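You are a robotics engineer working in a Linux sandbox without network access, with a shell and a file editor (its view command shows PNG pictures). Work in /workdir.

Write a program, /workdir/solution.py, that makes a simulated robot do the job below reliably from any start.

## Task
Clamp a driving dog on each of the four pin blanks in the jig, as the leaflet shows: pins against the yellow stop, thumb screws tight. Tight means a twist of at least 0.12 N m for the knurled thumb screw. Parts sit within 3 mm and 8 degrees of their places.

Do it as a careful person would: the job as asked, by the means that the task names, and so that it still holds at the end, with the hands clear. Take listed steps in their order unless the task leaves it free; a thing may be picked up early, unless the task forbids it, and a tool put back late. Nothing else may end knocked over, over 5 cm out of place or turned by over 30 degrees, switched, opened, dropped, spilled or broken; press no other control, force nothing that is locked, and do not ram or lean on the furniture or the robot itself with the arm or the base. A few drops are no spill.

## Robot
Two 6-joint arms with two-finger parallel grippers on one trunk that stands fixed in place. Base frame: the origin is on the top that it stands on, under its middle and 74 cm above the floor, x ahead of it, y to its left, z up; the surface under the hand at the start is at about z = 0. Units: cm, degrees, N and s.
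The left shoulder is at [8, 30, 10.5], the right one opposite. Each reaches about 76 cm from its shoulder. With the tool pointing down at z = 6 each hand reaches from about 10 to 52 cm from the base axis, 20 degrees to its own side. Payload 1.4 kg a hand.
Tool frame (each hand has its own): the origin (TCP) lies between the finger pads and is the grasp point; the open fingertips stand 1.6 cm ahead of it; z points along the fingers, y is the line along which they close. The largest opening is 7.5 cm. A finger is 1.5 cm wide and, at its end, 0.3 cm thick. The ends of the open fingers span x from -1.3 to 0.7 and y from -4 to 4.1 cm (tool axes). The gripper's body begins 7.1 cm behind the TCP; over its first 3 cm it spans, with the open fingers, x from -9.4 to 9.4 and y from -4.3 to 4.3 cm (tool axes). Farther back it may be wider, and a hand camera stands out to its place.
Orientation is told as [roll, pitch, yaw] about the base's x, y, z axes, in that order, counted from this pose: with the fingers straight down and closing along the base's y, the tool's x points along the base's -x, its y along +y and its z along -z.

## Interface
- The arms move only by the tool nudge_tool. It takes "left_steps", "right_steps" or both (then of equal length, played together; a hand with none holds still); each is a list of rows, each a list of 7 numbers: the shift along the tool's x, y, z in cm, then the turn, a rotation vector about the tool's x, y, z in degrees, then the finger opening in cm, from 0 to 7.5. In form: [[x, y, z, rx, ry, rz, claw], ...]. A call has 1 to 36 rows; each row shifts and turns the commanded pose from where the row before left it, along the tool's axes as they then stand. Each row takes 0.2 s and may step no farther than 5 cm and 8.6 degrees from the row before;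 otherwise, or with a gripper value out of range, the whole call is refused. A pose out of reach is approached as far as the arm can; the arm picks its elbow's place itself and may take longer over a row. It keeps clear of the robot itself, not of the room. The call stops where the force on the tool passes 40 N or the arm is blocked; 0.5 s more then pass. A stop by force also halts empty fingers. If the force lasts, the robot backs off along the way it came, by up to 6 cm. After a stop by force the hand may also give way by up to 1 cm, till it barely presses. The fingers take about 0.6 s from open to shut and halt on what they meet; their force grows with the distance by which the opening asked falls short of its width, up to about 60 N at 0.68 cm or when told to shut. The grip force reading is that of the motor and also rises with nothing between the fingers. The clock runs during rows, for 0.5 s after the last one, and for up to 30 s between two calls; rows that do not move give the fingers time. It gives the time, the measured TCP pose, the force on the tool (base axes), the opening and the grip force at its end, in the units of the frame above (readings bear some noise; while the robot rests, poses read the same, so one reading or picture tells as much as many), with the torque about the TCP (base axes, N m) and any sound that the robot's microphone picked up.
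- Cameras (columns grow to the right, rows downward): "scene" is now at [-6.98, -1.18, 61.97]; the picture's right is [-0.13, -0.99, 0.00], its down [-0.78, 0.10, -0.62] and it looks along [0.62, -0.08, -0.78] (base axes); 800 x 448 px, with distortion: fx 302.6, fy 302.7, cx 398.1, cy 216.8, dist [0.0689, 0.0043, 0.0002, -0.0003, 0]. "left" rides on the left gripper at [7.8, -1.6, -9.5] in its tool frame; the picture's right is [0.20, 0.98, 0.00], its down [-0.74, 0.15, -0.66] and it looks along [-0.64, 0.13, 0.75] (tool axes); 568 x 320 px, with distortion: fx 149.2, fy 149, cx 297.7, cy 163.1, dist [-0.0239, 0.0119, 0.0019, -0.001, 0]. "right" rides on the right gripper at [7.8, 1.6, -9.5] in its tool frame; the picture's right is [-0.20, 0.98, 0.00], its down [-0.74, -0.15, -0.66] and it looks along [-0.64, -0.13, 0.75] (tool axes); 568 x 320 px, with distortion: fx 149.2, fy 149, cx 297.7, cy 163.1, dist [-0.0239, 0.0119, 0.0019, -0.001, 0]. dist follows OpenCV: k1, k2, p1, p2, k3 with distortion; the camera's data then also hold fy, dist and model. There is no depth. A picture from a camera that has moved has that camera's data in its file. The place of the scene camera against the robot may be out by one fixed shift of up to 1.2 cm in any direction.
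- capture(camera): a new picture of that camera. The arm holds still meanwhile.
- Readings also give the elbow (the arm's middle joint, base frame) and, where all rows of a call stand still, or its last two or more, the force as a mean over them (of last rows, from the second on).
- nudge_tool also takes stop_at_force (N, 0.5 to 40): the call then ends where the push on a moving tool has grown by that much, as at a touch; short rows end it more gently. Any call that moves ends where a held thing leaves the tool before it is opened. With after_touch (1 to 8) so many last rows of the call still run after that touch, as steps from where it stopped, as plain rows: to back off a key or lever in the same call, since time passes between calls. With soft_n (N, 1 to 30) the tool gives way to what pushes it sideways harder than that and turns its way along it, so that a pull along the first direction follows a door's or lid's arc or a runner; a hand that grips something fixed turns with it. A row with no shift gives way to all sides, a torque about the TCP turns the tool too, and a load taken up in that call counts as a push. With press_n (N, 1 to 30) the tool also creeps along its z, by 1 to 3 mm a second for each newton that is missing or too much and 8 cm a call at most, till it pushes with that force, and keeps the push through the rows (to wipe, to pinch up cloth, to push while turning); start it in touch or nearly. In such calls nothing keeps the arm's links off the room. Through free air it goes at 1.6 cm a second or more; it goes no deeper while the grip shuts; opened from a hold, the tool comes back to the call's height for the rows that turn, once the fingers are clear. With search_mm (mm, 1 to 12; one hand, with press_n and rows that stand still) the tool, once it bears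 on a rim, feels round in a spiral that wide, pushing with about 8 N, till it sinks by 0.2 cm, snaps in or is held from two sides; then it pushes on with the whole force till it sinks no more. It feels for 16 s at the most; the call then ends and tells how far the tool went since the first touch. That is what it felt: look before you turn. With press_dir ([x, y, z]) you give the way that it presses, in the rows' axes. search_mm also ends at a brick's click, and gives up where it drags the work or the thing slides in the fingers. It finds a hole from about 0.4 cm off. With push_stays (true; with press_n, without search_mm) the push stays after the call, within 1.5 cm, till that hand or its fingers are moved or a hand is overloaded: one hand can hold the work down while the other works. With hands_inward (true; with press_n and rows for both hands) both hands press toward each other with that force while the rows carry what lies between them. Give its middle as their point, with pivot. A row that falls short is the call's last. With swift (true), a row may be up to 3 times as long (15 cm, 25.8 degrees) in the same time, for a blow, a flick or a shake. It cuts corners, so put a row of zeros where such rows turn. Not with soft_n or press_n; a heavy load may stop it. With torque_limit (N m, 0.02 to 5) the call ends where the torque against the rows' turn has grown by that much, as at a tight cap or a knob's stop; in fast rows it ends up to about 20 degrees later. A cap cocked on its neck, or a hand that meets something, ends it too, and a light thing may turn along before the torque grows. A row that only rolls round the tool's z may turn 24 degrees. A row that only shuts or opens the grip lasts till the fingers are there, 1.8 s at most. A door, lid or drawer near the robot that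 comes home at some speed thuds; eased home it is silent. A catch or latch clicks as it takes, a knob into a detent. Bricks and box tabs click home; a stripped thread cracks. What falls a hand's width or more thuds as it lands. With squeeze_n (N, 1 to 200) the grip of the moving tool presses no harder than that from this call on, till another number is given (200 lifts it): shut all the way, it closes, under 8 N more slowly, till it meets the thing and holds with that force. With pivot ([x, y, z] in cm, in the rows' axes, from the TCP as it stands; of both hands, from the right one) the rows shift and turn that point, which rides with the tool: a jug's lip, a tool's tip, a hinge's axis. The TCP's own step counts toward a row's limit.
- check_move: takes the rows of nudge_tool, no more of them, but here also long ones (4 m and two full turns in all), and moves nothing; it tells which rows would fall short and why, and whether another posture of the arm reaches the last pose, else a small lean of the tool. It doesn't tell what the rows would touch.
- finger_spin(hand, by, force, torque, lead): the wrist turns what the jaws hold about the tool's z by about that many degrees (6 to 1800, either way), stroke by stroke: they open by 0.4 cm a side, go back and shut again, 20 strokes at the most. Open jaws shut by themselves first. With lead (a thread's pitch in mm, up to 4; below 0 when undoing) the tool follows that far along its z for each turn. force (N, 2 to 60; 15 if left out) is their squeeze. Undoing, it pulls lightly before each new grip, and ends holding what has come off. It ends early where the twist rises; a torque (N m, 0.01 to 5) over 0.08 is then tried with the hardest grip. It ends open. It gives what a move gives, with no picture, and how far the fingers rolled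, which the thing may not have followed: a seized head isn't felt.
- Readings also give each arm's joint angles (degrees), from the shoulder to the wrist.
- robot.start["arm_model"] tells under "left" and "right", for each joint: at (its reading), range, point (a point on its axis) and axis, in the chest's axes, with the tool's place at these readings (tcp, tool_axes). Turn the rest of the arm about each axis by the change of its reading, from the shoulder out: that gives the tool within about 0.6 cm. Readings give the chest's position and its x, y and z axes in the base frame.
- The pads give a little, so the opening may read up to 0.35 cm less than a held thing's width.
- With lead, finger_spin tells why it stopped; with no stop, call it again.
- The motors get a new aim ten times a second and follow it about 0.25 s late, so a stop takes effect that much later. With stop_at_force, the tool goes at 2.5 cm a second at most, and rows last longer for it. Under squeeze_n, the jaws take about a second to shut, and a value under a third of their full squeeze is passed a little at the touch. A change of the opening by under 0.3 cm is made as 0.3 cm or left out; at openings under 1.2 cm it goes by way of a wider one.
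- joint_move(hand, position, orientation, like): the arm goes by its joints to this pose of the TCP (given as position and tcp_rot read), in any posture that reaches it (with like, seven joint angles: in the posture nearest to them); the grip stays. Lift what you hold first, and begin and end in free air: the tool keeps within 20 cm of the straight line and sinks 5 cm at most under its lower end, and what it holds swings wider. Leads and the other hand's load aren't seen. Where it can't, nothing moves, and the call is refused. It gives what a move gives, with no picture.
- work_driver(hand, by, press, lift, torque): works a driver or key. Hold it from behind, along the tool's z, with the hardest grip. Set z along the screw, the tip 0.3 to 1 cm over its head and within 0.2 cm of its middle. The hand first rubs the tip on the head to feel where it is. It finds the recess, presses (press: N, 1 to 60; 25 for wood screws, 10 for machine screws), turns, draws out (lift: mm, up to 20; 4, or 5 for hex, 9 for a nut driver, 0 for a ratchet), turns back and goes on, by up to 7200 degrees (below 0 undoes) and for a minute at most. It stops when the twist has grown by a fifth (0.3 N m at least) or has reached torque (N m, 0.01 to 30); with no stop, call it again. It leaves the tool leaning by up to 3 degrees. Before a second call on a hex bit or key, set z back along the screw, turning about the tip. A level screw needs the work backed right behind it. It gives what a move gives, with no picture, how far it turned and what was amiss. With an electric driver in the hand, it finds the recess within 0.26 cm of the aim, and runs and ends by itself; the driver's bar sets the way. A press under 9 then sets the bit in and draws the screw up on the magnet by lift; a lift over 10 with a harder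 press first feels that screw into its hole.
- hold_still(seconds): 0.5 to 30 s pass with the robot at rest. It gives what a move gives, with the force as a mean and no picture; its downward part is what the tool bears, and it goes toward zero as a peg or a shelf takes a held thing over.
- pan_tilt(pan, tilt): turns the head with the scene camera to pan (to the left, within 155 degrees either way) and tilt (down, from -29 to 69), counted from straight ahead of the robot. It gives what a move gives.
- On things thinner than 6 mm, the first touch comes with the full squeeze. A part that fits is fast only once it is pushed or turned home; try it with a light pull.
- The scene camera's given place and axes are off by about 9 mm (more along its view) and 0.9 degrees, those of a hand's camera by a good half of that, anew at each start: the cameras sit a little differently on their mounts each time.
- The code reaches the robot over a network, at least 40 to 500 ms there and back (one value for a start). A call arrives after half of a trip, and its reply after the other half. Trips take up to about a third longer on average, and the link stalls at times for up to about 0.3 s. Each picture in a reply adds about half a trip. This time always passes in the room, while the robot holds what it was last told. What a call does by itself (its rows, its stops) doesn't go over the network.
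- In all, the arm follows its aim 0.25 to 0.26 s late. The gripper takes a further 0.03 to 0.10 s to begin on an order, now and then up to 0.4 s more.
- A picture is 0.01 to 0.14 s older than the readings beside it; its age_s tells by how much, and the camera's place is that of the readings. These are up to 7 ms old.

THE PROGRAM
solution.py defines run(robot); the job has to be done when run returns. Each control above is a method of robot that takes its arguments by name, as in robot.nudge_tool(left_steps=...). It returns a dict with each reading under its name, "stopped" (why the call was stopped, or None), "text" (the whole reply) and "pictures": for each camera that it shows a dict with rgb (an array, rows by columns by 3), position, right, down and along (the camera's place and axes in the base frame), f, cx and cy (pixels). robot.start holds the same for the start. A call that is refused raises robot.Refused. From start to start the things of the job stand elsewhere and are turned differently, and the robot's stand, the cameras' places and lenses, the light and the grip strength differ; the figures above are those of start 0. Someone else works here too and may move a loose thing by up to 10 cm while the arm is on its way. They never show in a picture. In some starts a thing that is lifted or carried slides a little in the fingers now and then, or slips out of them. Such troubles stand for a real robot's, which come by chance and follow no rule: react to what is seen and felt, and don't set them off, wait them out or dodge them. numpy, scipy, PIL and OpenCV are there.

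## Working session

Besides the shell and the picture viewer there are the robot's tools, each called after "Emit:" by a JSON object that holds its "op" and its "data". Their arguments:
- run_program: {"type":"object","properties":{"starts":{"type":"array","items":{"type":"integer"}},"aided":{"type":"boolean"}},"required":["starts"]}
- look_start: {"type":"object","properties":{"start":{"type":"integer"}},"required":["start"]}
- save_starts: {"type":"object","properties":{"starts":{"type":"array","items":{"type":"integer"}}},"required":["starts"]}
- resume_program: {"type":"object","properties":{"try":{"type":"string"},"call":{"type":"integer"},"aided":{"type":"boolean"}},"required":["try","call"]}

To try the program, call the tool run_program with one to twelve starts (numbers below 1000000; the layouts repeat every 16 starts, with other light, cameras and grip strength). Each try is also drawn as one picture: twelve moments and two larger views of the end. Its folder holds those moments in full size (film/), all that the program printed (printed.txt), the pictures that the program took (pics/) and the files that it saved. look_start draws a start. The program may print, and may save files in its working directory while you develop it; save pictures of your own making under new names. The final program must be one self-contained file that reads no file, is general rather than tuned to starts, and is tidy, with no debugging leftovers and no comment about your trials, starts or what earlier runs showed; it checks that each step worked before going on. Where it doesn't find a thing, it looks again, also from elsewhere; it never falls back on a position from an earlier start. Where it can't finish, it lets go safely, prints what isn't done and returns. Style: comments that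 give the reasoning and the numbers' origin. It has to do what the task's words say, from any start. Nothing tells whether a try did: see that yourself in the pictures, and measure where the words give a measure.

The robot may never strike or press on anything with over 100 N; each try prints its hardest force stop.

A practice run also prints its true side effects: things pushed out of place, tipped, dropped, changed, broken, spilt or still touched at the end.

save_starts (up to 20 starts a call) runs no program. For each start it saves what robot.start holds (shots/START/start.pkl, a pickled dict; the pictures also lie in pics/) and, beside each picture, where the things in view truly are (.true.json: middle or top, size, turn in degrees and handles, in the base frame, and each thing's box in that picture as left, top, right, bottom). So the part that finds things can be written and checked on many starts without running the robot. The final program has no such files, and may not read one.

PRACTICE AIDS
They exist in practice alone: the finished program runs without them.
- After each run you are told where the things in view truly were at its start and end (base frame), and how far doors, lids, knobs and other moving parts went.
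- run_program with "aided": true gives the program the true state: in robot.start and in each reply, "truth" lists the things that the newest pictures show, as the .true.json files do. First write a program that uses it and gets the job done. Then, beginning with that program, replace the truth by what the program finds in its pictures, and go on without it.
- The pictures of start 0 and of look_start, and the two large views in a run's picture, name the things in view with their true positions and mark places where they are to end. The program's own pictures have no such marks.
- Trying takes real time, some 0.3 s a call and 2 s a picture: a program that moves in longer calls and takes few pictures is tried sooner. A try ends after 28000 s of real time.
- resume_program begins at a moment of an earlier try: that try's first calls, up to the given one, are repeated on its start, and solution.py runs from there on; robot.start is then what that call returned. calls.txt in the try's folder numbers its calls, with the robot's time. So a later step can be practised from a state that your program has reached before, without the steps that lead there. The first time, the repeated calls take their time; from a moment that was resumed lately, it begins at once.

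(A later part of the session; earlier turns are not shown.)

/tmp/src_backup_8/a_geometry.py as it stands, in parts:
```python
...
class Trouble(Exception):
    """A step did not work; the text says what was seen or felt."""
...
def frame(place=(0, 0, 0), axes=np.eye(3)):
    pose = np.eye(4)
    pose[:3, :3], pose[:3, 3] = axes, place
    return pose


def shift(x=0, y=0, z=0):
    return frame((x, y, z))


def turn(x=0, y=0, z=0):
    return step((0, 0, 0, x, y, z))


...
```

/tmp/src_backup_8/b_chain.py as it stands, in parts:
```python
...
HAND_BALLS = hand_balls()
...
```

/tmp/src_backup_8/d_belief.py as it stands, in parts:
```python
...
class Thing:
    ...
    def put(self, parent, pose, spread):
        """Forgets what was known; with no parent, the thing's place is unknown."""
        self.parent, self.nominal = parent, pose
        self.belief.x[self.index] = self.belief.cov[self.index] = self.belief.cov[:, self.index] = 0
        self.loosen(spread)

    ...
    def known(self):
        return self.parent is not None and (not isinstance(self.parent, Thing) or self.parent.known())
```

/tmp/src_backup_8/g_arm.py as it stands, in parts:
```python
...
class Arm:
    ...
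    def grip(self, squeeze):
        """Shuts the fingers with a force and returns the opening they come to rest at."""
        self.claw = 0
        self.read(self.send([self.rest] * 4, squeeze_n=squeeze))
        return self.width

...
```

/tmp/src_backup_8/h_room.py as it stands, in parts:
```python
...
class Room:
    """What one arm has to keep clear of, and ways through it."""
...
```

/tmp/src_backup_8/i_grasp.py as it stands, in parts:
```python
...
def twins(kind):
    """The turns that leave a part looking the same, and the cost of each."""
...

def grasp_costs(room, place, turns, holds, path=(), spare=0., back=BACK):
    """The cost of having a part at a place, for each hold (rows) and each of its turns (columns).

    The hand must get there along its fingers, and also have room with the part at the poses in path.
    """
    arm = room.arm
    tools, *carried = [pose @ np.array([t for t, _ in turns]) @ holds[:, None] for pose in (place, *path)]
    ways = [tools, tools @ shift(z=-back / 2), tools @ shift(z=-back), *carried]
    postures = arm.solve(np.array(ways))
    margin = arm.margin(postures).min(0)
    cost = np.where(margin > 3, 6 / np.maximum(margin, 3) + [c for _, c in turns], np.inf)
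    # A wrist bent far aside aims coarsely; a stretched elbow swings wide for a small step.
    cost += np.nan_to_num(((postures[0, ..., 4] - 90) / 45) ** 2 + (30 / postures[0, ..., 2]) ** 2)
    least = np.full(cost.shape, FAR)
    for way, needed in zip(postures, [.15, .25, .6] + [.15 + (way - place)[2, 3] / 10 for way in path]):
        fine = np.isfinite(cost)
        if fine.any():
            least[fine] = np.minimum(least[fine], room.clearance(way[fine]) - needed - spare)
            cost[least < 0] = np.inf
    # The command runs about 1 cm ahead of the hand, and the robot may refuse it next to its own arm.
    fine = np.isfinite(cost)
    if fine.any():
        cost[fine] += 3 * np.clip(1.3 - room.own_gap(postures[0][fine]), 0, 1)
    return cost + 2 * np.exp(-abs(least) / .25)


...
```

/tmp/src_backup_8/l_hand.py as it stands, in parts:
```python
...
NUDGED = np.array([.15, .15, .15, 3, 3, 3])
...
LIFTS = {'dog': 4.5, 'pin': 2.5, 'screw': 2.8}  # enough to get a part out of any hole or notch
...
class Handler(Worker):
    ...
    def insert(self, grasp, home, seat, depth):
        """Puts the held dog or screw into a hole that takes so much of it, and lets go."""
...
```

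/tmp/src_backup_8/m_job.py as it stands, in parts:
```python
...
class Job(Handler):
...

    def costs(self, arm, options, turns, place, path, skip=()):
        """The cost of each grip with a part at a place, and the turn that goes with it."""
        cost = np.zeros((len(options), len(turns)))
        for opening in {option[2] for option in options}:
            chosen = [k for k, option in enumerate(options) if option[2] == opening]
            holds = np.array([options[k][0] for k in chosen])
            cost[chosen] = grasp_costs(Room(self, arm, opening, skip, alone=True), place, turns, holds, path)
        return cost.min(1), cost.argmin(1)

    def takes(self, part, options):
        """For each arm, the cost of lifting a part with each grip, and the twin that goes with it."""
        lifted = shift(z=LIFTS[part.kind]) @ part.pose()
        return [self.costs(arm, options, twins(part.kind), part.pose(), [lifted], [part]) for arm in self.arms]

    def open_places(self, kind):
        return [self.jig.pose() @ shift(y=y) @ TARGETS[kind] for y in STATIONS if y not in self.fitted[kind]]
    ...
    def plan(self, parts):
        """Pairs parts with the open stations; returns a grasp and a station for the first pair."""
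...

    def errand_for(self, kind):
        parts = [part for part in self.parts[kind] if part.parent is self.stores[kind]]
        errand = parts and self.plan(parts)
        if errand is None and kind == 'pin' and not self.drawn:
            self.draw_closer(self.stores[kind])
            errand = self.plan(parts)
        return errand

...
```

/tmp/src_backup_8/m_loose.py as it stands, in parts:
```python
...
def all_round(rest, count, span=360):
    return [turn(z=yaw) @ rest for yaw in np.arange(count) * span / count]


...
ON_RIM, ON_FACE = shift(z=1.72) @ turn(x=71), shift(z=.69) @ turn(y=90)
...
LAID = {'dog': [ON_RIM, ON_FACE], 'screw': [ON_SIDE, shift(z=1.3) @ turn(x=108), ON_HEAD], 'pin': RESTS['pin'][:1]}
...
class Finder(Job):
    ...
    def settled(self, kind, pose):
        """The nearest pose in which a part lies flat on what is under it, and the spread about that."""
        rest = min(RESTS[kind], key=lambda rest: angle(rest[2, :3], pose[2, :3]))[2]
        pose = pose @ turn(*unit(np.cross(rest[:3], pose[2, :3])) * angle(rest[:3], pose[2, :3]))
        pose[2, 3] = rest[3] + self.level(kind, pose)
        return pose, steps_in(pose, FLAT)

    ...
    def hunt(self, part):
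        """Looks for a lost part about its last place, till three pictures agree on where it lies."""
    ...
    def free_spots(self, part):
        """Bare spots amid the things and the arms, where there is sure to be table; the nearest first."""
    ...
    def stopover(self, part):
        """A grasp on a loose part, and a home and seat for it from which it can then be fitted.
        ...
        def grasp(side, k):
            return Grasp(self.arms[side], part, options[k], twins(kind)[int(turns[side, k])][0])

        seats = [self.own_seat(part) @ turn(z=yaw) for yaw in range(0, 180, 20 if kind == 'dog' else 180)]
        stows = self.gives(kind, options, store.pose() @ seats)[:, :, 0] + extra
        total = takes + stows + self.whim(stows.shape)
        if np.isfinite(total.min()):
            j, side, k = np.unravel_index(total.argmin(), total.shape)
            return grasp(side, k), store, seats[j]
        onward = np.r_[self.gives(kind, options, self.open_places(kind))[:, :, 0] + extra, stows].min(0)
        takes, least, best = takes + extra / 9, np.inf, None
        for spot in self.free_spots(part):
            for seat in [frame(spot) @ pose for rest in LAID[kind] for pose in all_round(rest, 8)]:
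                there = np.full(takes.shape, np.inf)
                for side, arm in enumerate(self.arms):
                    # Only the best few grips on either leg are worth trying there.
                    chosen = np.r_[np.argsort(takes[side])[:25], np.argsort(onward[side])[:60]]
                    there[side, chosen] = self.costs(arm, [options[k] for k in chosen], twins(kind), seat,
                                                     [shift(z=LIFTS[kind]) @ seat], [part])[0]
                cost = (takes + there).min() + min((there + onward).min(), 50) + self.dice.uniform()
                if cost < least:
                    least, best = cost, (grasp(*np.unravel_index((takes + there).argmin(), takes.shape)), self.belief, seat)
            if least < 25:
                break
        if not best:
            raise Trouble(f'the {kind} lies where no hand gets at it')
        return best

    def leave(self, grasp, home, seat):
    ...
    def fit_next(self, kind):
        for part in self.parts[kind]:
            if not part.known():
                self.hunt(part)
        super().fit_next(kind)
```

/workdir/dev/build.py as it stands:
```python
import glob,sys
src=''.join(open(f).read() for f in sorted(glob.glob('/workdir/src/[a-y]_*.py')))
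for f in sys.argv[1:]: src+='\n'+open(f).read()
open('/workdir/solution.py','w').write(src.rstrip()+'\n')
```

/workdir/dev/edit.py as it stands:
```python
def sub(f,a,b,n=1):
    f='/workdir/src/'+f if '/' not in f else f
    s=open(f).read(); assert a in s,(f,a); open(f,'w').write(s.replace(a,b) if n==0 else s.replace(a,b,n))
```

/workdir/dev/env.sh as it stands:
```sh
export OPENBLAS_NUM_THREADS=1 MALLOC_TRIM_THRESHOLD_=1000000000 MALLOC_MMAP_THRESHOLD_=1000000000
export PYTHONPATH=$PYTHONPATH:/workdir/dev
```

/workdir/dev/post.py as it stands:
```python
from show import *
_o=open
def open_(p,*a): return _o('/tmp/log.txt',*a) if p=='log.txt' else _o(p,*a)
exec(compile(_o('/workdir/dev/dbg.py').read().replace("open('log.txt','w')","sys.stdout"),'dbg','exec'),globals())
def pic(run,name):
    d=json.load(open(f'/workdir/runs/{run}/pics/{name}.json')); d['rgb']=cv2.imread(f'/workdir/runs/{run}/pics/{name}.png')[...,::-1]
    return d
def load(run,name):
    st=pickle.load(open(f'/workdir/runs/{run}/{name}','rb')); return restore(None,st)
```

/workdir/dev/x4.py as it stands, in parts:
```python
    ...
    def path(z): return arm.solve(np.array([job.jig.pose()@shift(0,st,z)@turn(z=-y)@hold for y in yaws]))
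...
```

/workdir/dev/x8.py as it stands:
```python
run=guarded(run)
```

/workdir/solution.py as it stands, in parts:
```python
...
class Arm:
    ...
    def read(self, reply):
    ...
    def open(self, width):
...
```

```bash
cd /workdir; . dev/env.sh; cat > /tmp/e1.py <<'EOF'
import sys; sys.path.insert(0,'/workdir/dev')
from edit import sub
sub('i_grasp.py','''def grasp_costs(room,''','''def above_table(kind, options, rest):
    """For each grip, whether the open hand stays above the table that a part rests on."""
    holds, openings = (np.array([option[k] for option in options]) for k in (0, 2))
    rises = (rest @ np.array([t for t, _ in twins(kind)])[:, None] @ holds)[..., 2, :]
    heights = rises[..., :3] @ HAND_BALLS[:, :3].T + rises[..., 3:] - HAND_BALLS[:, 3]
    heights += rises[..., 1:2] * np.outer(openings / 2, HAND_BALLS[:, 4])
    return (heights.min(2) > .15).any(0)


def grasp_costs(room,''')
sub('m_loose.py','''        takes, least, best = takes + extra / 9, np.inf, None
        for spot in self.free_spots(part):
            for seat in [frame(spot) @ pose for rest in LAID[kind] for pose in all_round(rest, 8)]:
                there = np.full(takes.shape, np.inf)
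                for side, arm in enumerate(self.arms):
                    # Only the best few grips on either leg are worth trying there.
                    chosen = np.r_[np.argsort(takes[side])[:25], np.argsort(onward[side])[:60]]
                    there[side, chosen] = self.costs(arm, [options[k] for k in chosen], twins(kind), seat,
                                                     [shift(z=LIFTS[kind]) @ seat], [part])[0]
                cost = (takes + there).min() + min((there + onward).min(), 50) + self.dice.uniform()
                if cost < least:
                    least, best = cost, (grasp(*np.unravel_index((takes + there).argmin(), takes.shape)), self.belief, seat)
            if least < 25:
                break
        if not best:
            raise Trouble(f'the {kind} lies where no hand gets at it')
        return best
''','''        seat, total = self.table_seat(part, options, takes + extra / 9, onward)
        return grasp(*np.unravel_index(total.argmin(), total.shape)), self.belief, seat

    def table_seat(self, part, options, takes, onward):
        """The best pose on the table for changing grips, and each arm's cost of getting there with each grip."""
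        kind, least, best, rests = part.kind, np.inf, None, []
        for rest in LAID[kind]:  # only the best few grips for either leg are worth trying
            barred = 99 * ~above_table(kind, options, rest)
            chosen = np.c_[np.argsort(takes + barred)[:, :25], np.argsort(onward + barred)[:, :60]]
            rests += [(pose, chosen) for pose in all_round(rest, 8)]
        for spot in self.free_spots(part):
            for pose, chosen in rests:
                seat, there = frame(spot) @ pose, np.full(takes.shape, np.inf)
                for arm, row, few in zip(self.arms, there, chosen):
                    row[few] = self.costs(arm, [options[k] for k in few], twins(kind), seat,
                                          [shift(z=LIFTS[kind]) @ seat], [part])[0]
                cost = (takes + there).min() + min((there + onward).min(), 50) + self.dice.uniform()
                if cost < least:
                    least, best = cost, (seat, takes + there)
            if least < 25:
                break
        if not best:
            raise Trouble(f'the {kind} lies where no hand gets at it')
        return best
''')
sub('m_job.py','''    def costs(self, arm, options, turns, place, path, skip=()):''','''    def costs(self, arm, options, turns, place, path, skip=(), spare=0.):''')
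sub('m_job.py','''            cost[chosen] = grasp_costs(Room(self, arm, opening, skip, alone=True), place, turns, holds, path)''','''            room = Room(self, arm, opening, skip, alone=True)
            cost[chosen] = grasp_costs(room, place, turns, holds, path, spare)''')
sub('m_job.py','''        lifted = shift(z=LIFTS[part.kind]) @ part.pose()
        return [self.costs(arm, options, twins(part.kind), part.pose(), [lifted], [part]) for arm in self.arms]''','''        lifted = shift(z=LIFTS[part.kind]) @ part.pose()
        # A part that has fallen into a tight spot is worth a brush of the fingers against its neighbours.
        spare = -.1 * np.clip(self.failures - 1, 0, 3) * (part.parent is self.belief)
        return [self.costs(arm, options, twins(part.kind), part.pose(), [lifted], [part], spare) for arm in self.arms]''')
sub('m_loose.py','''    def errand_for(self, kind):
        """A loose part comes first, as it may lie in the way of the others."""
        for part in self.parts[kind] * 3:
''','''    def urgent(self, kind):
        """The parts to look after, should they have fallen.

        A fallen part comes first, as it may lie in the way of the others. But they may be in its
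        way too, so after three failures one of them gets its turn.
        """
        stored = any(part.parent is self.stores[kind] for part in self.parts[kind])
        return [] if stored and self.failures % 4 == 3 else self.parts[kind]

    def errand_for(self, kind):
        for part in self.urgent(kind) * 3:
''')
sub('m_loose.py','''        for part in self.parts[kind]:
            if not part.known():
                self.hunt(part)''','''        for part in self.urgent(kind):
            if not part.known():
                self.hunt(part)''')
EOF
python /tmp/e1.py; python dev/build.py; sed -n 1,200p src/k_eyes.py; cat dev/show.py | head -30
```

```text
# ------------------------------------------------------------------------ looking and moving

# The share of an outline's points that lie on edges. Chance alone gives up to 0.25 at a given
# place, and up to 0.45 at the best place that a search can find. A store that has been moved
# still matches in part where it was, so it must do somewhat better than a small part.
SEEN, STILL_THERE, FOUND = .33, .4, .5
# Hands drawn in, as (distance from the arm's base, height, lean of the fingers from straight down).
LOOKOUTS, UPRIGHT = [(18, 18, 15), (25, 22, 25)], (26, 60, 90)


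class Worker(Bench):
    """Moves the arms about the bench and keeps the estimate true by looking."""

    def spot(self, view, thing, *spreads, group=None, doubted=None, found=FOUND):
        """Fits a thing where it is believed to be or, if that fits better, moved by a spread.

        With doubted, it is that arm's errors that are spread instead.
        """
        cov, best = self.belief.cov, None
        for k, spread in enumerate((0, *spreads)):
            self.belief.cov = cov.copy()
            (doubted or thing).loosen(spread)
            fit = view.fit(group or [thing])
            merit = fit.merit() - k * (2 + .04 * fit.count)
            needed = found if k else SEEN if thing.kind in STORES else STILL_THERE
            if fit.quality > needed and (not best or merit > best[0]):
                best = merit, fit, self.belief.cov
            if fit.quality > .75:
                break
        self.belief.cov = best[2] if best else cov
        if best:
            view.accept(thing, best[1])

    def look(self, arm, picture=None):
        """A view from a hand. Its fingers tell how its camera sits on it."""
        view = self.view(arm, picture)
        if not arm.held:
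            arm.fingers.shape = finger_shape(arm.width)
            self.spot(view, arm.fingers)
        return view

    def room(self, arm, **options):
        return Room(self, arm, max(arm.width, arm.claw), loaded=True, **options)

    def go(self, arm, posture):
        """Takes an arm to a posture, once the other one is out of its way."""
        arm.check(posture)
        centres, radii = arm.balls(between(posture, arm.angles())[::4], arm.hand(arm.width)[::3])
        self.park(self.arms[arm is self.arms[0]], centres.reshape(-1, 3), np.tile(radii, len(centres)))
        arm.glide(self.room(arm).route(posture))

    def stand_off(self, arm, pose):
        """A posture back from a pose that is safe while the arm may still be 2 cm wrong."""
        poses = np.array([shift(z=up) @ pose @ shift(z=-back) for up in (0, 2, 4, 6) for back in (0, 2, 4, 6, 9)])
        postures = arm.solve(poses)
        clearance = self.room(arm, alone=True).clearance(np.nan_to_num(postures))
        worth = np.minimum(clearance, 3.5) - norm(poses[:, :3, 3] - pose[:3, 3]) / 10
        return postures[np.argmax(np.where(arm.margin(postures) > 3, worth, -99))]

    def folded(self, arm, folds):
        """The postures with the hand drawn in that are clear of all things and of any wall."""
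        poses = [shift(*arm.chain.base[:2]) @ turn(z=yaw) @ shift(reach, 0, height) @ turn(y=-lean) @ DOWNWARD
                 for yaw in range(-100, 101, 10) for reach, height, lean in folds]
        postures, room = arm.solve(np.array(poses)), self.room(arm)
        postures = postures[arm.margin(postures) > 3]
        clearance = np.minimum(room.clearance(postures), 3.5 - room.beyond(postures, room.open_to))
        return postures[clearance >= min(3.5, clearance.max())]

    def park(self, arm, centres, radii):
        """Folds an arm away from a set of balls, unless there is room for a hand to turn between them."""
        def room(postures):
            own, sizes = arm.balls(postures, arm.hand(arm.width)[::3])
            return apart(own[:, 4:], sizes[4:], centres[None], radii)

        if room(arm.angles()[None])[0] < 13:
            postures = np.r_[[arm.angles()], self.folded(arm, LOOKOUTS + [UPRIGHT])]
            best = np.argmax(np.minimum(room(postures), 22) - norm((postures - arm.angles()) * LEVERS) / 20)
            if norm(postures[best] - postures[0]) > 5:
                arm.glide(self.room(arm).route(postures[best]))

    def glance(self, aside, up):
        """A view with the head turned from where it looked at first."""
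        pan, tilt = self.robot.start['head pan, tilt']
        self.robot.pan_tilt(pan=pan + aside, tilt=tilt - up)
        view = self.view()
        self.robot.pan_tilt(pan=pan, tilt=tilt)
        return view

    def lookouts(self):
        """Ever new views: from the head, from the hands, and with each arm folded in and swung about."""
        yield self.view()
        for arm in self.arms:
            yield self.look(arm)
        yield self.glance(0, 20)
        used = {arm: [] for arm in self.arms}
        for _ in range(4):
            for arm in sorted(self.arms, key=lambda arm: norm(arm.chain.base - self.heart())):
                postures = self.folded(arm, LOOKOUTS)
                swing = abs(postures[:, :1] - [arm.q[0], *used[arm]])
                fresh = (swing[:, 1:] > 25).all(1)
                if fresh.any():
                    self.go(arm, postures[fresh][swing[fresh, 0].argmin()])
                    used[arm].append(arm.q[0])
                    yield self.view()
                    yield self.look(arm)
        for aside in (35, -35):
            yield self.glance(aside, 12)

    def close_views(self, part, point, count):
        """Views of a spot where a part may be, from some 10 cm beyond the open fingers, each from another side."""
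        draws = self.dice.uniform((-6, -5, -13, -25, -60, 0), (0, 5, -7, 25, 40, 360), (700, 6))
        poses = np.array([frame(point) @ turn(z=yaw) @ turn(aside, lean) @ DOWNWARD @ shift(*away)
                          for *away, aside, lean, yaw in draws])
        for arm in sorted(self.arms, key=lambda arm: norm(arm.chain.base - point)):
            postures, eyes = arm.solve(poses), (poses @ arm.eye.local())[:, :3, 3]
            fine = arm.margin(postures) > 5
            fine[fine] = self.room(arm, alone=True).clearance(postures[fine]) > 2
            hidden = blocked(point, eyes, [thing for thing in self.things if thing is not part], ~fine)
            poor = 60 * hidden + angle(eyes - point, UP) / 2 + 4 * norm(eyes - point)
            while fine.any() and count:
                best = np.where(fine, poor + norm((postures - arm.angles()) * LEVERS) / 2, np.inf).argmin()
                self.go(arm, postures[best])
                if not arm.held and self.room(arm).clearance(arm.angles()[None])[0] > 3:
                    arm.open(7.5)
                yield self.look(arm)
                fine &= angle(eyes - point, eyes[best] - point) > 28
                count -= 1

    def heart(self):
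        return self.jig.pose()[:3, 3] if self.jig.known() else np.zeros(3)

    def seek(self, things):
        """Looks from one place after another till all these things are found.

        The leaflet is tall and easily toppled, but it need not be on the bench at all. So it is
        given up after eight views, by which time both arms have been drawn out of the way.
        """
        for count, view in enumerate(self.lookouts(), 1):
            things = [thing for thing in things
                      if not self.find(thing, view) and (thing is not self.leaflet or count < 8)]
            if not things:
                return
        raise Trouble('not found: ' + ', '.join(thing.kind for thing in things))

    def survey(self):
        start = self.robot.start['pictures']
        for arm in self.arms:
            self.look(arm, start[arm.side])
        view = self.view(None, start['scene'])
        missing = [thing for thing in (self.jig, self.leaflet, *self.stores.values()) if not self.find(thing, view)]
        if missing:
            self.seek(missing)


from lib import *
def draw(view,items,s=2,crop=None,flip=None):
    """items: (group, fit-or-None, colour)"""
    im=cv2.resize(np.clip(view.image[...,::-1]*1.15,0,255).astype(np.uint8),None,fx=s,fy=s,interpolation=cv2.INTER_CUBIC)
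    for g,f,col in items:
        P,S=view.outline(g,max(1.,4/s))
        M=f.pose if f is not None and f.count else inv(view.eye.pose())@g[0].pose()
        for u in view.pixels(apply(M,P)):
            cv2.circle(im,tuple(np.rint(((u+.5)*s-.5)*16).astype(int)),12,col,-1,cv2.LINE_AA,4)
    if crop: x,y,w,h=[int(v) for v in crop]; im=im[max(0,y*s):(y+h)*s,max(0,x*s):(x+w)*s]
    return im[::-1,::-1].copy() if (view.size[1]==320 if flip is None else flip) else im
class Fake:
    def __init__(s,st): s.start=st
STARTS=sorted(int(d) for d in os.listdir('/workdir/shots'))
```

```bash
cd /workdir; for s in 336 338 339 340 342 345 347; do echo == $s; cat runs/037_start$s/printed.txt | cut -c1-300; ls runs/037_start$s/*.pkl | xargs -n1 basename | tr '\n' ' '; echo; grep -E "^(DROP|HUNT|FOUND|STOPOVER|GAVE)" runs/037_start$s/log.txt | head -14 | cut -c1-170; done
```

```text
== 336
dog 273 s: the dog is not where the fingers shut, to 0.0 | the dog lies where no hand gets at it | GAVE UP | ok
pin 129 s: ok
screw 311 s: left arm: stopped in row 10 (left hand): the  | the screw that was lost is not found | the screw lies where no hand gets at it | GAVE UP
calls 282 views 88 real 2726 cpu 720
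dog0.pkl dog0_1.pkl dog0_2.pkl pin0.pkl pin0_1.pkl rec.pkl screw0.pkl screw0_1.pkl screw0_2.pkl screw0_3.pkl trouble127.pkl trouble15.pkl trouble220.pkl trouble248.pkl trouble270.pkl trouble281.pkl trouble43.pkl trouble65.pkl 
DROP dog 0.7 [37.63 -4.79 16.85]
HUNT dog [37.63 -4.79 16.85]
FOUND dog [38.45 -6.15  6.09] tilt 84.0
STOPOVER left w 0.6 z [ 0.47 -0.12 -0.88] -> table [51.06 13.32  0.69] [1. 0. 0.]
HUNT dog [38.7  -6.24  5.89]
FOUND dog [38.66 -6.03  5.72] tilt 70.0
GAVE UP
DROP pin 0.45 [59.82  3.3  10.2 ]
HUNT pin [59.82  3.3  10.2 ]
FOUND pin [62.95  3.49  0.58] tilt 90.0
DROP screw 0.45 [36.25  4.96 13.87]
HUNT screw [36.25  4.96 13.87]
FOUND screw [28.98  9.67  1.11] tilt 89.0
HUNT screw [45.71  5.86 13.32]
== 338
dog 110 s: ok
pin 122 s: ok
screw 375 s: left arm: stopped in row 5 (left hand): the h | the screw is not where the fingers shut, to 0 | the screw lies where no hand gets at it | GAVE UP
calls 326 views 96 real 2560 cpu 614
dog0.pkl dog0_1.pkl pin0.pkl pin0_1.pkl rec.pkl screw0.pkl screw0_1.pkl screw0_2.pkl screw0_3.pkl trouble14.pkl trouble156.pkl trouble248.pkl trouble274.pkl trouble302.pkl trouble323.pkl 
DROP dog 1.0 [52.05 -5.89 14.09]
HUNT dog [52.05 -5.89 14.09]
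FOUND dog [ 51.15 -17.47   1.7 ] tilt 71.0
STOPOVER right w 1.38 z [ 0.03  0.2  -0.98] -> table [20.41  4.26  1.72] [-0.67  0.67  0.33]
STOPOVER left w 1.38 z [ 0.46 -0.47 -0.75] -> dog block [ 3.2 -3.2  5. ] [0. 0. 1.]
DROP pin 0.7 [56.31  2.24 18.05]
HUNT pin [56.31  2.24 18.05]
FOUND pin [57.84  3.35  1.46] tilt 89.0
DROP screw 0.45 [42.65  6.66 12.94]
HUNT screw [42.65  6.66 12.94]
FOUND screw [39.29  9.54  0.52] tilt 179.0
STOPOVER left w 0.6 z [ 0.77 -0.21 -0.6 ] -> table [18.17  9.1   1.3 ] [-0.95  0.   -0.31]
HUNT screw [39.23  5.21 19.93]
FOUND screw [41.07  6.87  1.76] tilt 98.0
== 339
dog 257 s: left arm: stopped in row 7 (left hand): the h | ok
pin 126 s: ok
screw 58 s: the screw has slipped out | ok
calls 371 views 120 real 2350 cpu 452
dog0.pkl dog0_1.pkl dog0_2.pkl pin0.pkl pin0_1.pkl rec.pkl screw0.pkl screw0_1.pkl screw0_2.pkl trouble177.pkl trouble18.pkl trouble250.pkl trouble251.pkl trouble64.pkl 
DROP dog 0.25 [ 25.51 -52.1   11.78]
HUNT dog [ 25.51 -52.1   11.78]
FOUND dog [ 14.82 -62.02   0.67] tilt 91.0
STOPOVER right w 3.4 z [-0.05 -0.11 -0.99] -> table [9.65 7.84 0.69] [-0.71  0.71  0.  ]
STOPOVER left w 3.4 z [ 0.09 -0.1  -0.99] -> table [14.03  8.81  0.69] [-0.71  0.71  0.  ]
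HUNT dog [14.02  8.96  5.41]
FOUND dog [13.16  7.77  0.63] tilt 90.0
STOPOVER left w 3.4 z [ 0.1  -0.09 -0.99] -> table [12.33  7.9   0.69] [0. 1. 0.]
STOPOVER left w 3.4 z [-0.   -0.14 -0.99] -> table [12.68  8.12  0.69] [-0.71  0.71  0.  ]
STOPOVER left w 3.4 z [ 0.1  -0.09 -0.99] -> table [11.08  8.53  0.69] [-0.71  0.71  0.  ]
DROP pin 1.0 [ 17.35 -46.9   12.7 ]
HUNT pin [ 17.35 -46.9   12.7 ]
FOUND pin [ 20.4  -44.33   3.34] tilt 75.0
DROP screw 0.1 [ 16.57 -53.28   9.09]
== 340
dog 275 s: the dog is not where the fingers shut, to 0.0 | ok
pin 121 s: ok
screw 130 s: ok
calls 422 views 126 real 2608 cpu 533
dog0.pkl dog0_1.pkl dog0_2.pkl pin0.pkl pin0_1.pkl rec.pkl screw0.pkl screw0_1.pkl trouble184.pkl trouble19.pkl trouble264.pkl trouble61.pkl 
DROP dog 0.7 [ 36.08 -28.84  14.41]
HUNT dog [ 36.08 -28.84  14.41]
FOUND dog [ 28.32 -34.58   0.63] tilt 90.0
STOPOVER right w 3.4 z [ 0.01  0.14 -0.99] -> table [15.85 -6.45  0.69] [-0.71  0.71  0.  ]
STOPOVER left w 3.4 z [ 0.21 -0.33 -0.92] -> table [26.25  9.18  0.69] [-0.71  0.71  0.  ]
HUNT dog [15.71 -6.48  0.69]
FOUND dog [17.63  2.45  0.65] tilt 90.0
STOPOVER left w 3.4 z [ 0.19 -0.18 -0.96] -> table [12.73  3.33  0.69] [0. 1. 0.]
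STOPOVER left w 3.4 z [ 0.   -0.25 -0.97] -> table [23.41  7.36  0.69] [-0.71  0.71  0.  ]
STOPOVER left w 3.4 z [ 0.18 -0.18 -0.97] -> table [17.65  8.69  0.69] [-1.  0.  0.]
DROP pin 0.1 [36.64 20.02 10.9 ]
HUNT pin [36.64 20.02 10.9 ]
FOUND pin [32.21 28.19  2.6 ] tilt 90.0
DROP screw 1.0 [ 26.08 -42.91   5.69]
== 342
dog 294 s: the fingers do not get round the dog | the dog is not where the fingers shut, to 0.0 | ok
pin 119 s: ok
screw 76 s: ok
calls 541 views 168 real 2622 cpu 499
dog0.pkl dog0_1.pkl dog0_2.pkl dog0_3.pkl pin0.pkl pin0_1.pkl rec.pkl screw0.pkl screw0_1.pkl trouble17.pkl trouble329.pkl trouble399.pkl trouble75.pkl trouble87.pkl 
DROP dog 0.1 [ 35.   -51.71  13.78]
HUNT dog [ 35.   -51.71  13.78]
FOUND dog [ 38.75 -56.74   3.48] tilt 91.0
STOPOVER right w 3.4 z [ 0.47 -0.13 -0.87] -> table [14.98  4.21  0.69] [-0.71  0.71  0.  ]
STOPOVER left w 3.4 z [ 0.24 -0.3  -0.92] -> table [15.96 -3.83  0.69] [0. 1. 0.]
STOPOVER left w 3.4 z [ 0.24 -0.3  -0.92] -> table [14.13 -1.55  0.69] [0. 1. 0.]
HUNT dog [15.25  4.    0.68]
FOUND dog [16.2   1.69  0.67] tilt 91.0
STOPOVER left w 3.4 z [ 0.25 -0.12 -0.96] -> table [12.67  2.88  0.69] [0. 1. 0.]
STOPOVER right w 3.4 z [-0.13 -0.23 -0.97] -> dog block [3.2 3.2 5. ] [0. 0. 1.]
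DROP pin 1.0 [ 24.91 -47.5   12.79]
HUNT pin [ 24.91 -47.5   12.79]
FOUND pin [ 24.38 -42.69   1.44] tilt 90.0
DROP screw 0.7 [ 31.59 -51.12  12.2 ]
== 345
dog 258 s: the dog has slipped out | the dog lies where no hand gets at it | the dog lies where no hand gets at it | GAVE UP | ok
pin 133 s: ok
screw 67 s: ok
calls 308 views 94 real 2345 cpu 465
dog0.pkl dog0_1.pkl dog0_2.pkl dog0_3.pkl pin0.pkl pin0_1.pkl rec.pkl screw0.pkl screw0_1.pkl trouble112.pkl trouble14.pkl trouble188.pkl trouble43.pkl trouble55.pkl 
DROP dog 0.7 [ 39.12 -17.58  15.7 ]
HUNT dog [ 39.12 -17.58  15.7 ]
FOUND dog [ 23.9  -14.06   1.  ] tilt 96.0
STOPOVER left w 0.6 z [ 0.36 -0.36 -0.86] -> table [15.86 -0.94  1.72] [-0.67 -0.67  0.33]
HUNT dog [ 23.55 -14.04   5.05]
FOUND dog [ 23.75 -14.7    1.06] tilt 88.0
GAVE UP
DROP pin 0.7 [28.64  0.62 11.33]
HUNT pin [28.64  0.62 11.33]
FOUND pin [28.33  5.99  0.61] tilt 91.0
DROP screw 0.45 [ 38.74 -30.87  12.83]
HUNT screw [ 38.74 -30.87  12.83]
FOUND screw [ 34.49 -36.1    3.91] tilt 90.0
== 347
dog 116 s: the dog lies where no hand gets at it | the dog lies where no hand gets at it | the dog lies where no hand gets at it | GAVE UP | ok
pin 110 s: ok
screw 98 s: ok
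calls 293 views 91 real 1835 cpu 333
dog0.pkl dog0_1.pkl dog0_2.pkl dog0_3.pkl pin0.pkl pin0_1.pkl rec.pkl screw0.pkl screw0_1.pkl trouble142.pkl trouble17.pkl trouble27.pkl trouble72.pkl 
DROP dog 1.0 [ 35.96 -27.91  12.36]
HUNT dog [ 35.96 -27.91  12.36]
FOUND dog [ 35.07 -21.63   5.14] tilt 109.0
GAVE UP
DROP pin 0.7 [ 34.44 -18.08  15.41]
HUNT pin [ 34.44 -18.08  15.41]
FOUND pin [ 33.56 -13.77   5.94] tilt 102.0
DROP screw 0.7 [ 34.43 -32.2   12.89]
HUNT screw [ 34.43 -32.2   12.89]
FOUND screw [ 31.15 -34.49   0.53] tilt 180.0
STOPOVER right w 0.6 z [ 0.54 -0.45 -0.71] -> table [ 17.96 -13.27   1.3 ] [ 0.   -0.95 -0.31]
```

```bash
cd /workdir; . dev/env.sh; cat > /tmp/t1.py <<'EOF'
from post import *
import time
for run,pk,xy in (('037_start339','dog0_2.pkl',(13.16,7.77)),('037_start340','dog0_2.pkl',(17.6,2.45)),('037_start340','dog0_2.pkl',(28.3,-34.6)),('037_start342','dog0_3.pkl',(16.2,1.7)),('037_start342','dog0_3.pkl',(45,-22))):
    job=load(run,pk)
    dog=[p for p in job.parts['dog'] if p.parent is not job.stores['dog']][0]
    for yaw in (0,100,230):
        dog.put(job.belief,frame((*xy,0))@turn(z=yaw)@ON_FACE,NUDGED)
        job.failures=0
        for k in range(4):
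            t=time.time()
            e=job.plan([dog])
            if e: print(run,xy,yaw,k,'direct'); break
            try: g,h,s=job.stopover(dog)
            except Trouble as e: print(run,xy,yaw,k,e); break
            print('      ',round(time.time()-t),'s')
            if h is not job.belief: print(run,xy,yaw,k,'store'); break
            dog.put(job.belief,job.settled('dog',s)[0],NUDGED)
EOF
timeout 560 python /tmp/t1.py 2>&1 | cut -c1-150
```

```text
STOPOVER right w 3.4 z [-0.48  0.13 -0.87] -> dog block [3.2 3.2 5. ] [0. 0. 1.]
       7 s
037_start339 (13.16, 7.77) 0 0 store
STOPOVER left w 3.4 z [ 0.17 -0.2  -0.97] -> table [10.87  6.68  0.69] [1. 0. 0.]
       10 s
PLAN dog 3 -> -10.5 right w=3.4 hold [-1.38  0.    0.22] z [-0.5   0.   -0.87]
037_start339 (13.16, 7.77) 100 1 direct
STOPOVER left w 3.4 z [ 0. -0. -1.] -> table [9.87 8.82 0.69] [ 0.71 -0.71  0.  ]
       9 s
STOPOVER right w 3.4 z [-0.43  0.43 -0.79] -> dog block [3.2 3.2 5. ] [0. 0. 1.]
       7 s
037_start339 (13.16, 7.77) 230 1 store
PLAN dog 3 -> 10.5 left w=3.4 hold [-1.38  0.    0.22] z [-0.5   0.   -0.87]
037_start340 (17.6, 2.45) 0 0 direct
STOPOVER left w 3.4 z [ 0.04 -0.25 -0.97] -> table [19.35  7.06  0.69] [-1.  0.  0.]
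       9 s
STOPOVER right w 3.4 z [ 0.71 -0.   -0.71] -> dog block [3.2 3.2 5. ] [0. 0. 1.]
       7 s
037_start340 (17.6, 2.45) 100 1 store
STOPOVER right w 3.4 z [ 0.45  0.54 -0.71] -> dog block [3.2 3.2 5. ] [0. 0. 1.]
       7 s
037_start340 (17.6, 2.45) 230 0 store
037_start340 (28.3, -34.6) 0 0 the dog lies where no hand gets at it
STOPOVER right w 3.4 z [-0.04 -0.12 -0.99] -> table [13.2  -7.86  0.69] [ 0.71 -0.71  0.  ]
       12 s
STOPOVER right w 3.4 z [-0.35  0.61 -0.71] -> dog block [3.2 3.2 5. ] [0. 0. 1.]
       8 s
037_start340 (28.3, -34.6) 100 1 store
STOPOVER right w 3.4 z [ 0.04  0.25 -0.97] -> table [13.38 -6.27  0.69] [-0.71 -0.71  0.  ]
       11 s
STOPOVER right w 3.4 z [ 0.5   0.5  -0.71] -> dog block [3.2 3.2 5. ] [0. 0. 1.]
       8 s
037_start340 (28.3, -34.6) 230 1 store
PLAN dog 3 -> -10.5 right w=3.4 hold [-1.38  0.    0.22] z [-0.5   0.   -0.87]
037_start342 (16.2, 1.7) 0 0 direct
STOPOVER right w 3.4 z [-0.09 -0.24 -0.97] -> dog block [3.2 3.2 5. ] [0. 0. 1.]
       7 s
037_start342 (16.2, 1.7) 100 0 store
STOPOVER right w 3.4 z [ 0.17  0.2  -0.97] -> table [16.27  2.27  0.69] [ 0.71 -0.71  0.  ]
       8 s
PLAN dog 3 -> -10.5 right w=3.4 hold [-1.38  0.    0.22] z [-0.35  0.35 -0.87]
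037_start342 (16.2, 1.7) 230 1 direct
STOPOVER right w 0.6 z [ 0.26  0.   -0.97] -> table [18.69 -5.64  0.69] [-0.71  0.71  0.  ]
       8 s
STOPOVER right w 3.4 z [ 0.25 -0.43 -0.87] -> dog block [3.2 3.2 5. ] [0. 0. 1.]
       7 s
037_start342 (45, -22) 0 1 store
037_start342 (45, -22) 100 0 the dog lies where no hand gets at it
037_start342 (45, -22) 230 0 the dog lies where no hand gets at it
```

```bash
cd /workdir; . dev/env.sh; rm -rf /tmp/src_backup_9; cp -r src /tmp/src_backup_9; python dev/build.py dev/dbg.py dev/x8.py; python -c "import ast;ast.parse(open('solution.py').read())"
```

```text
(no output)
```

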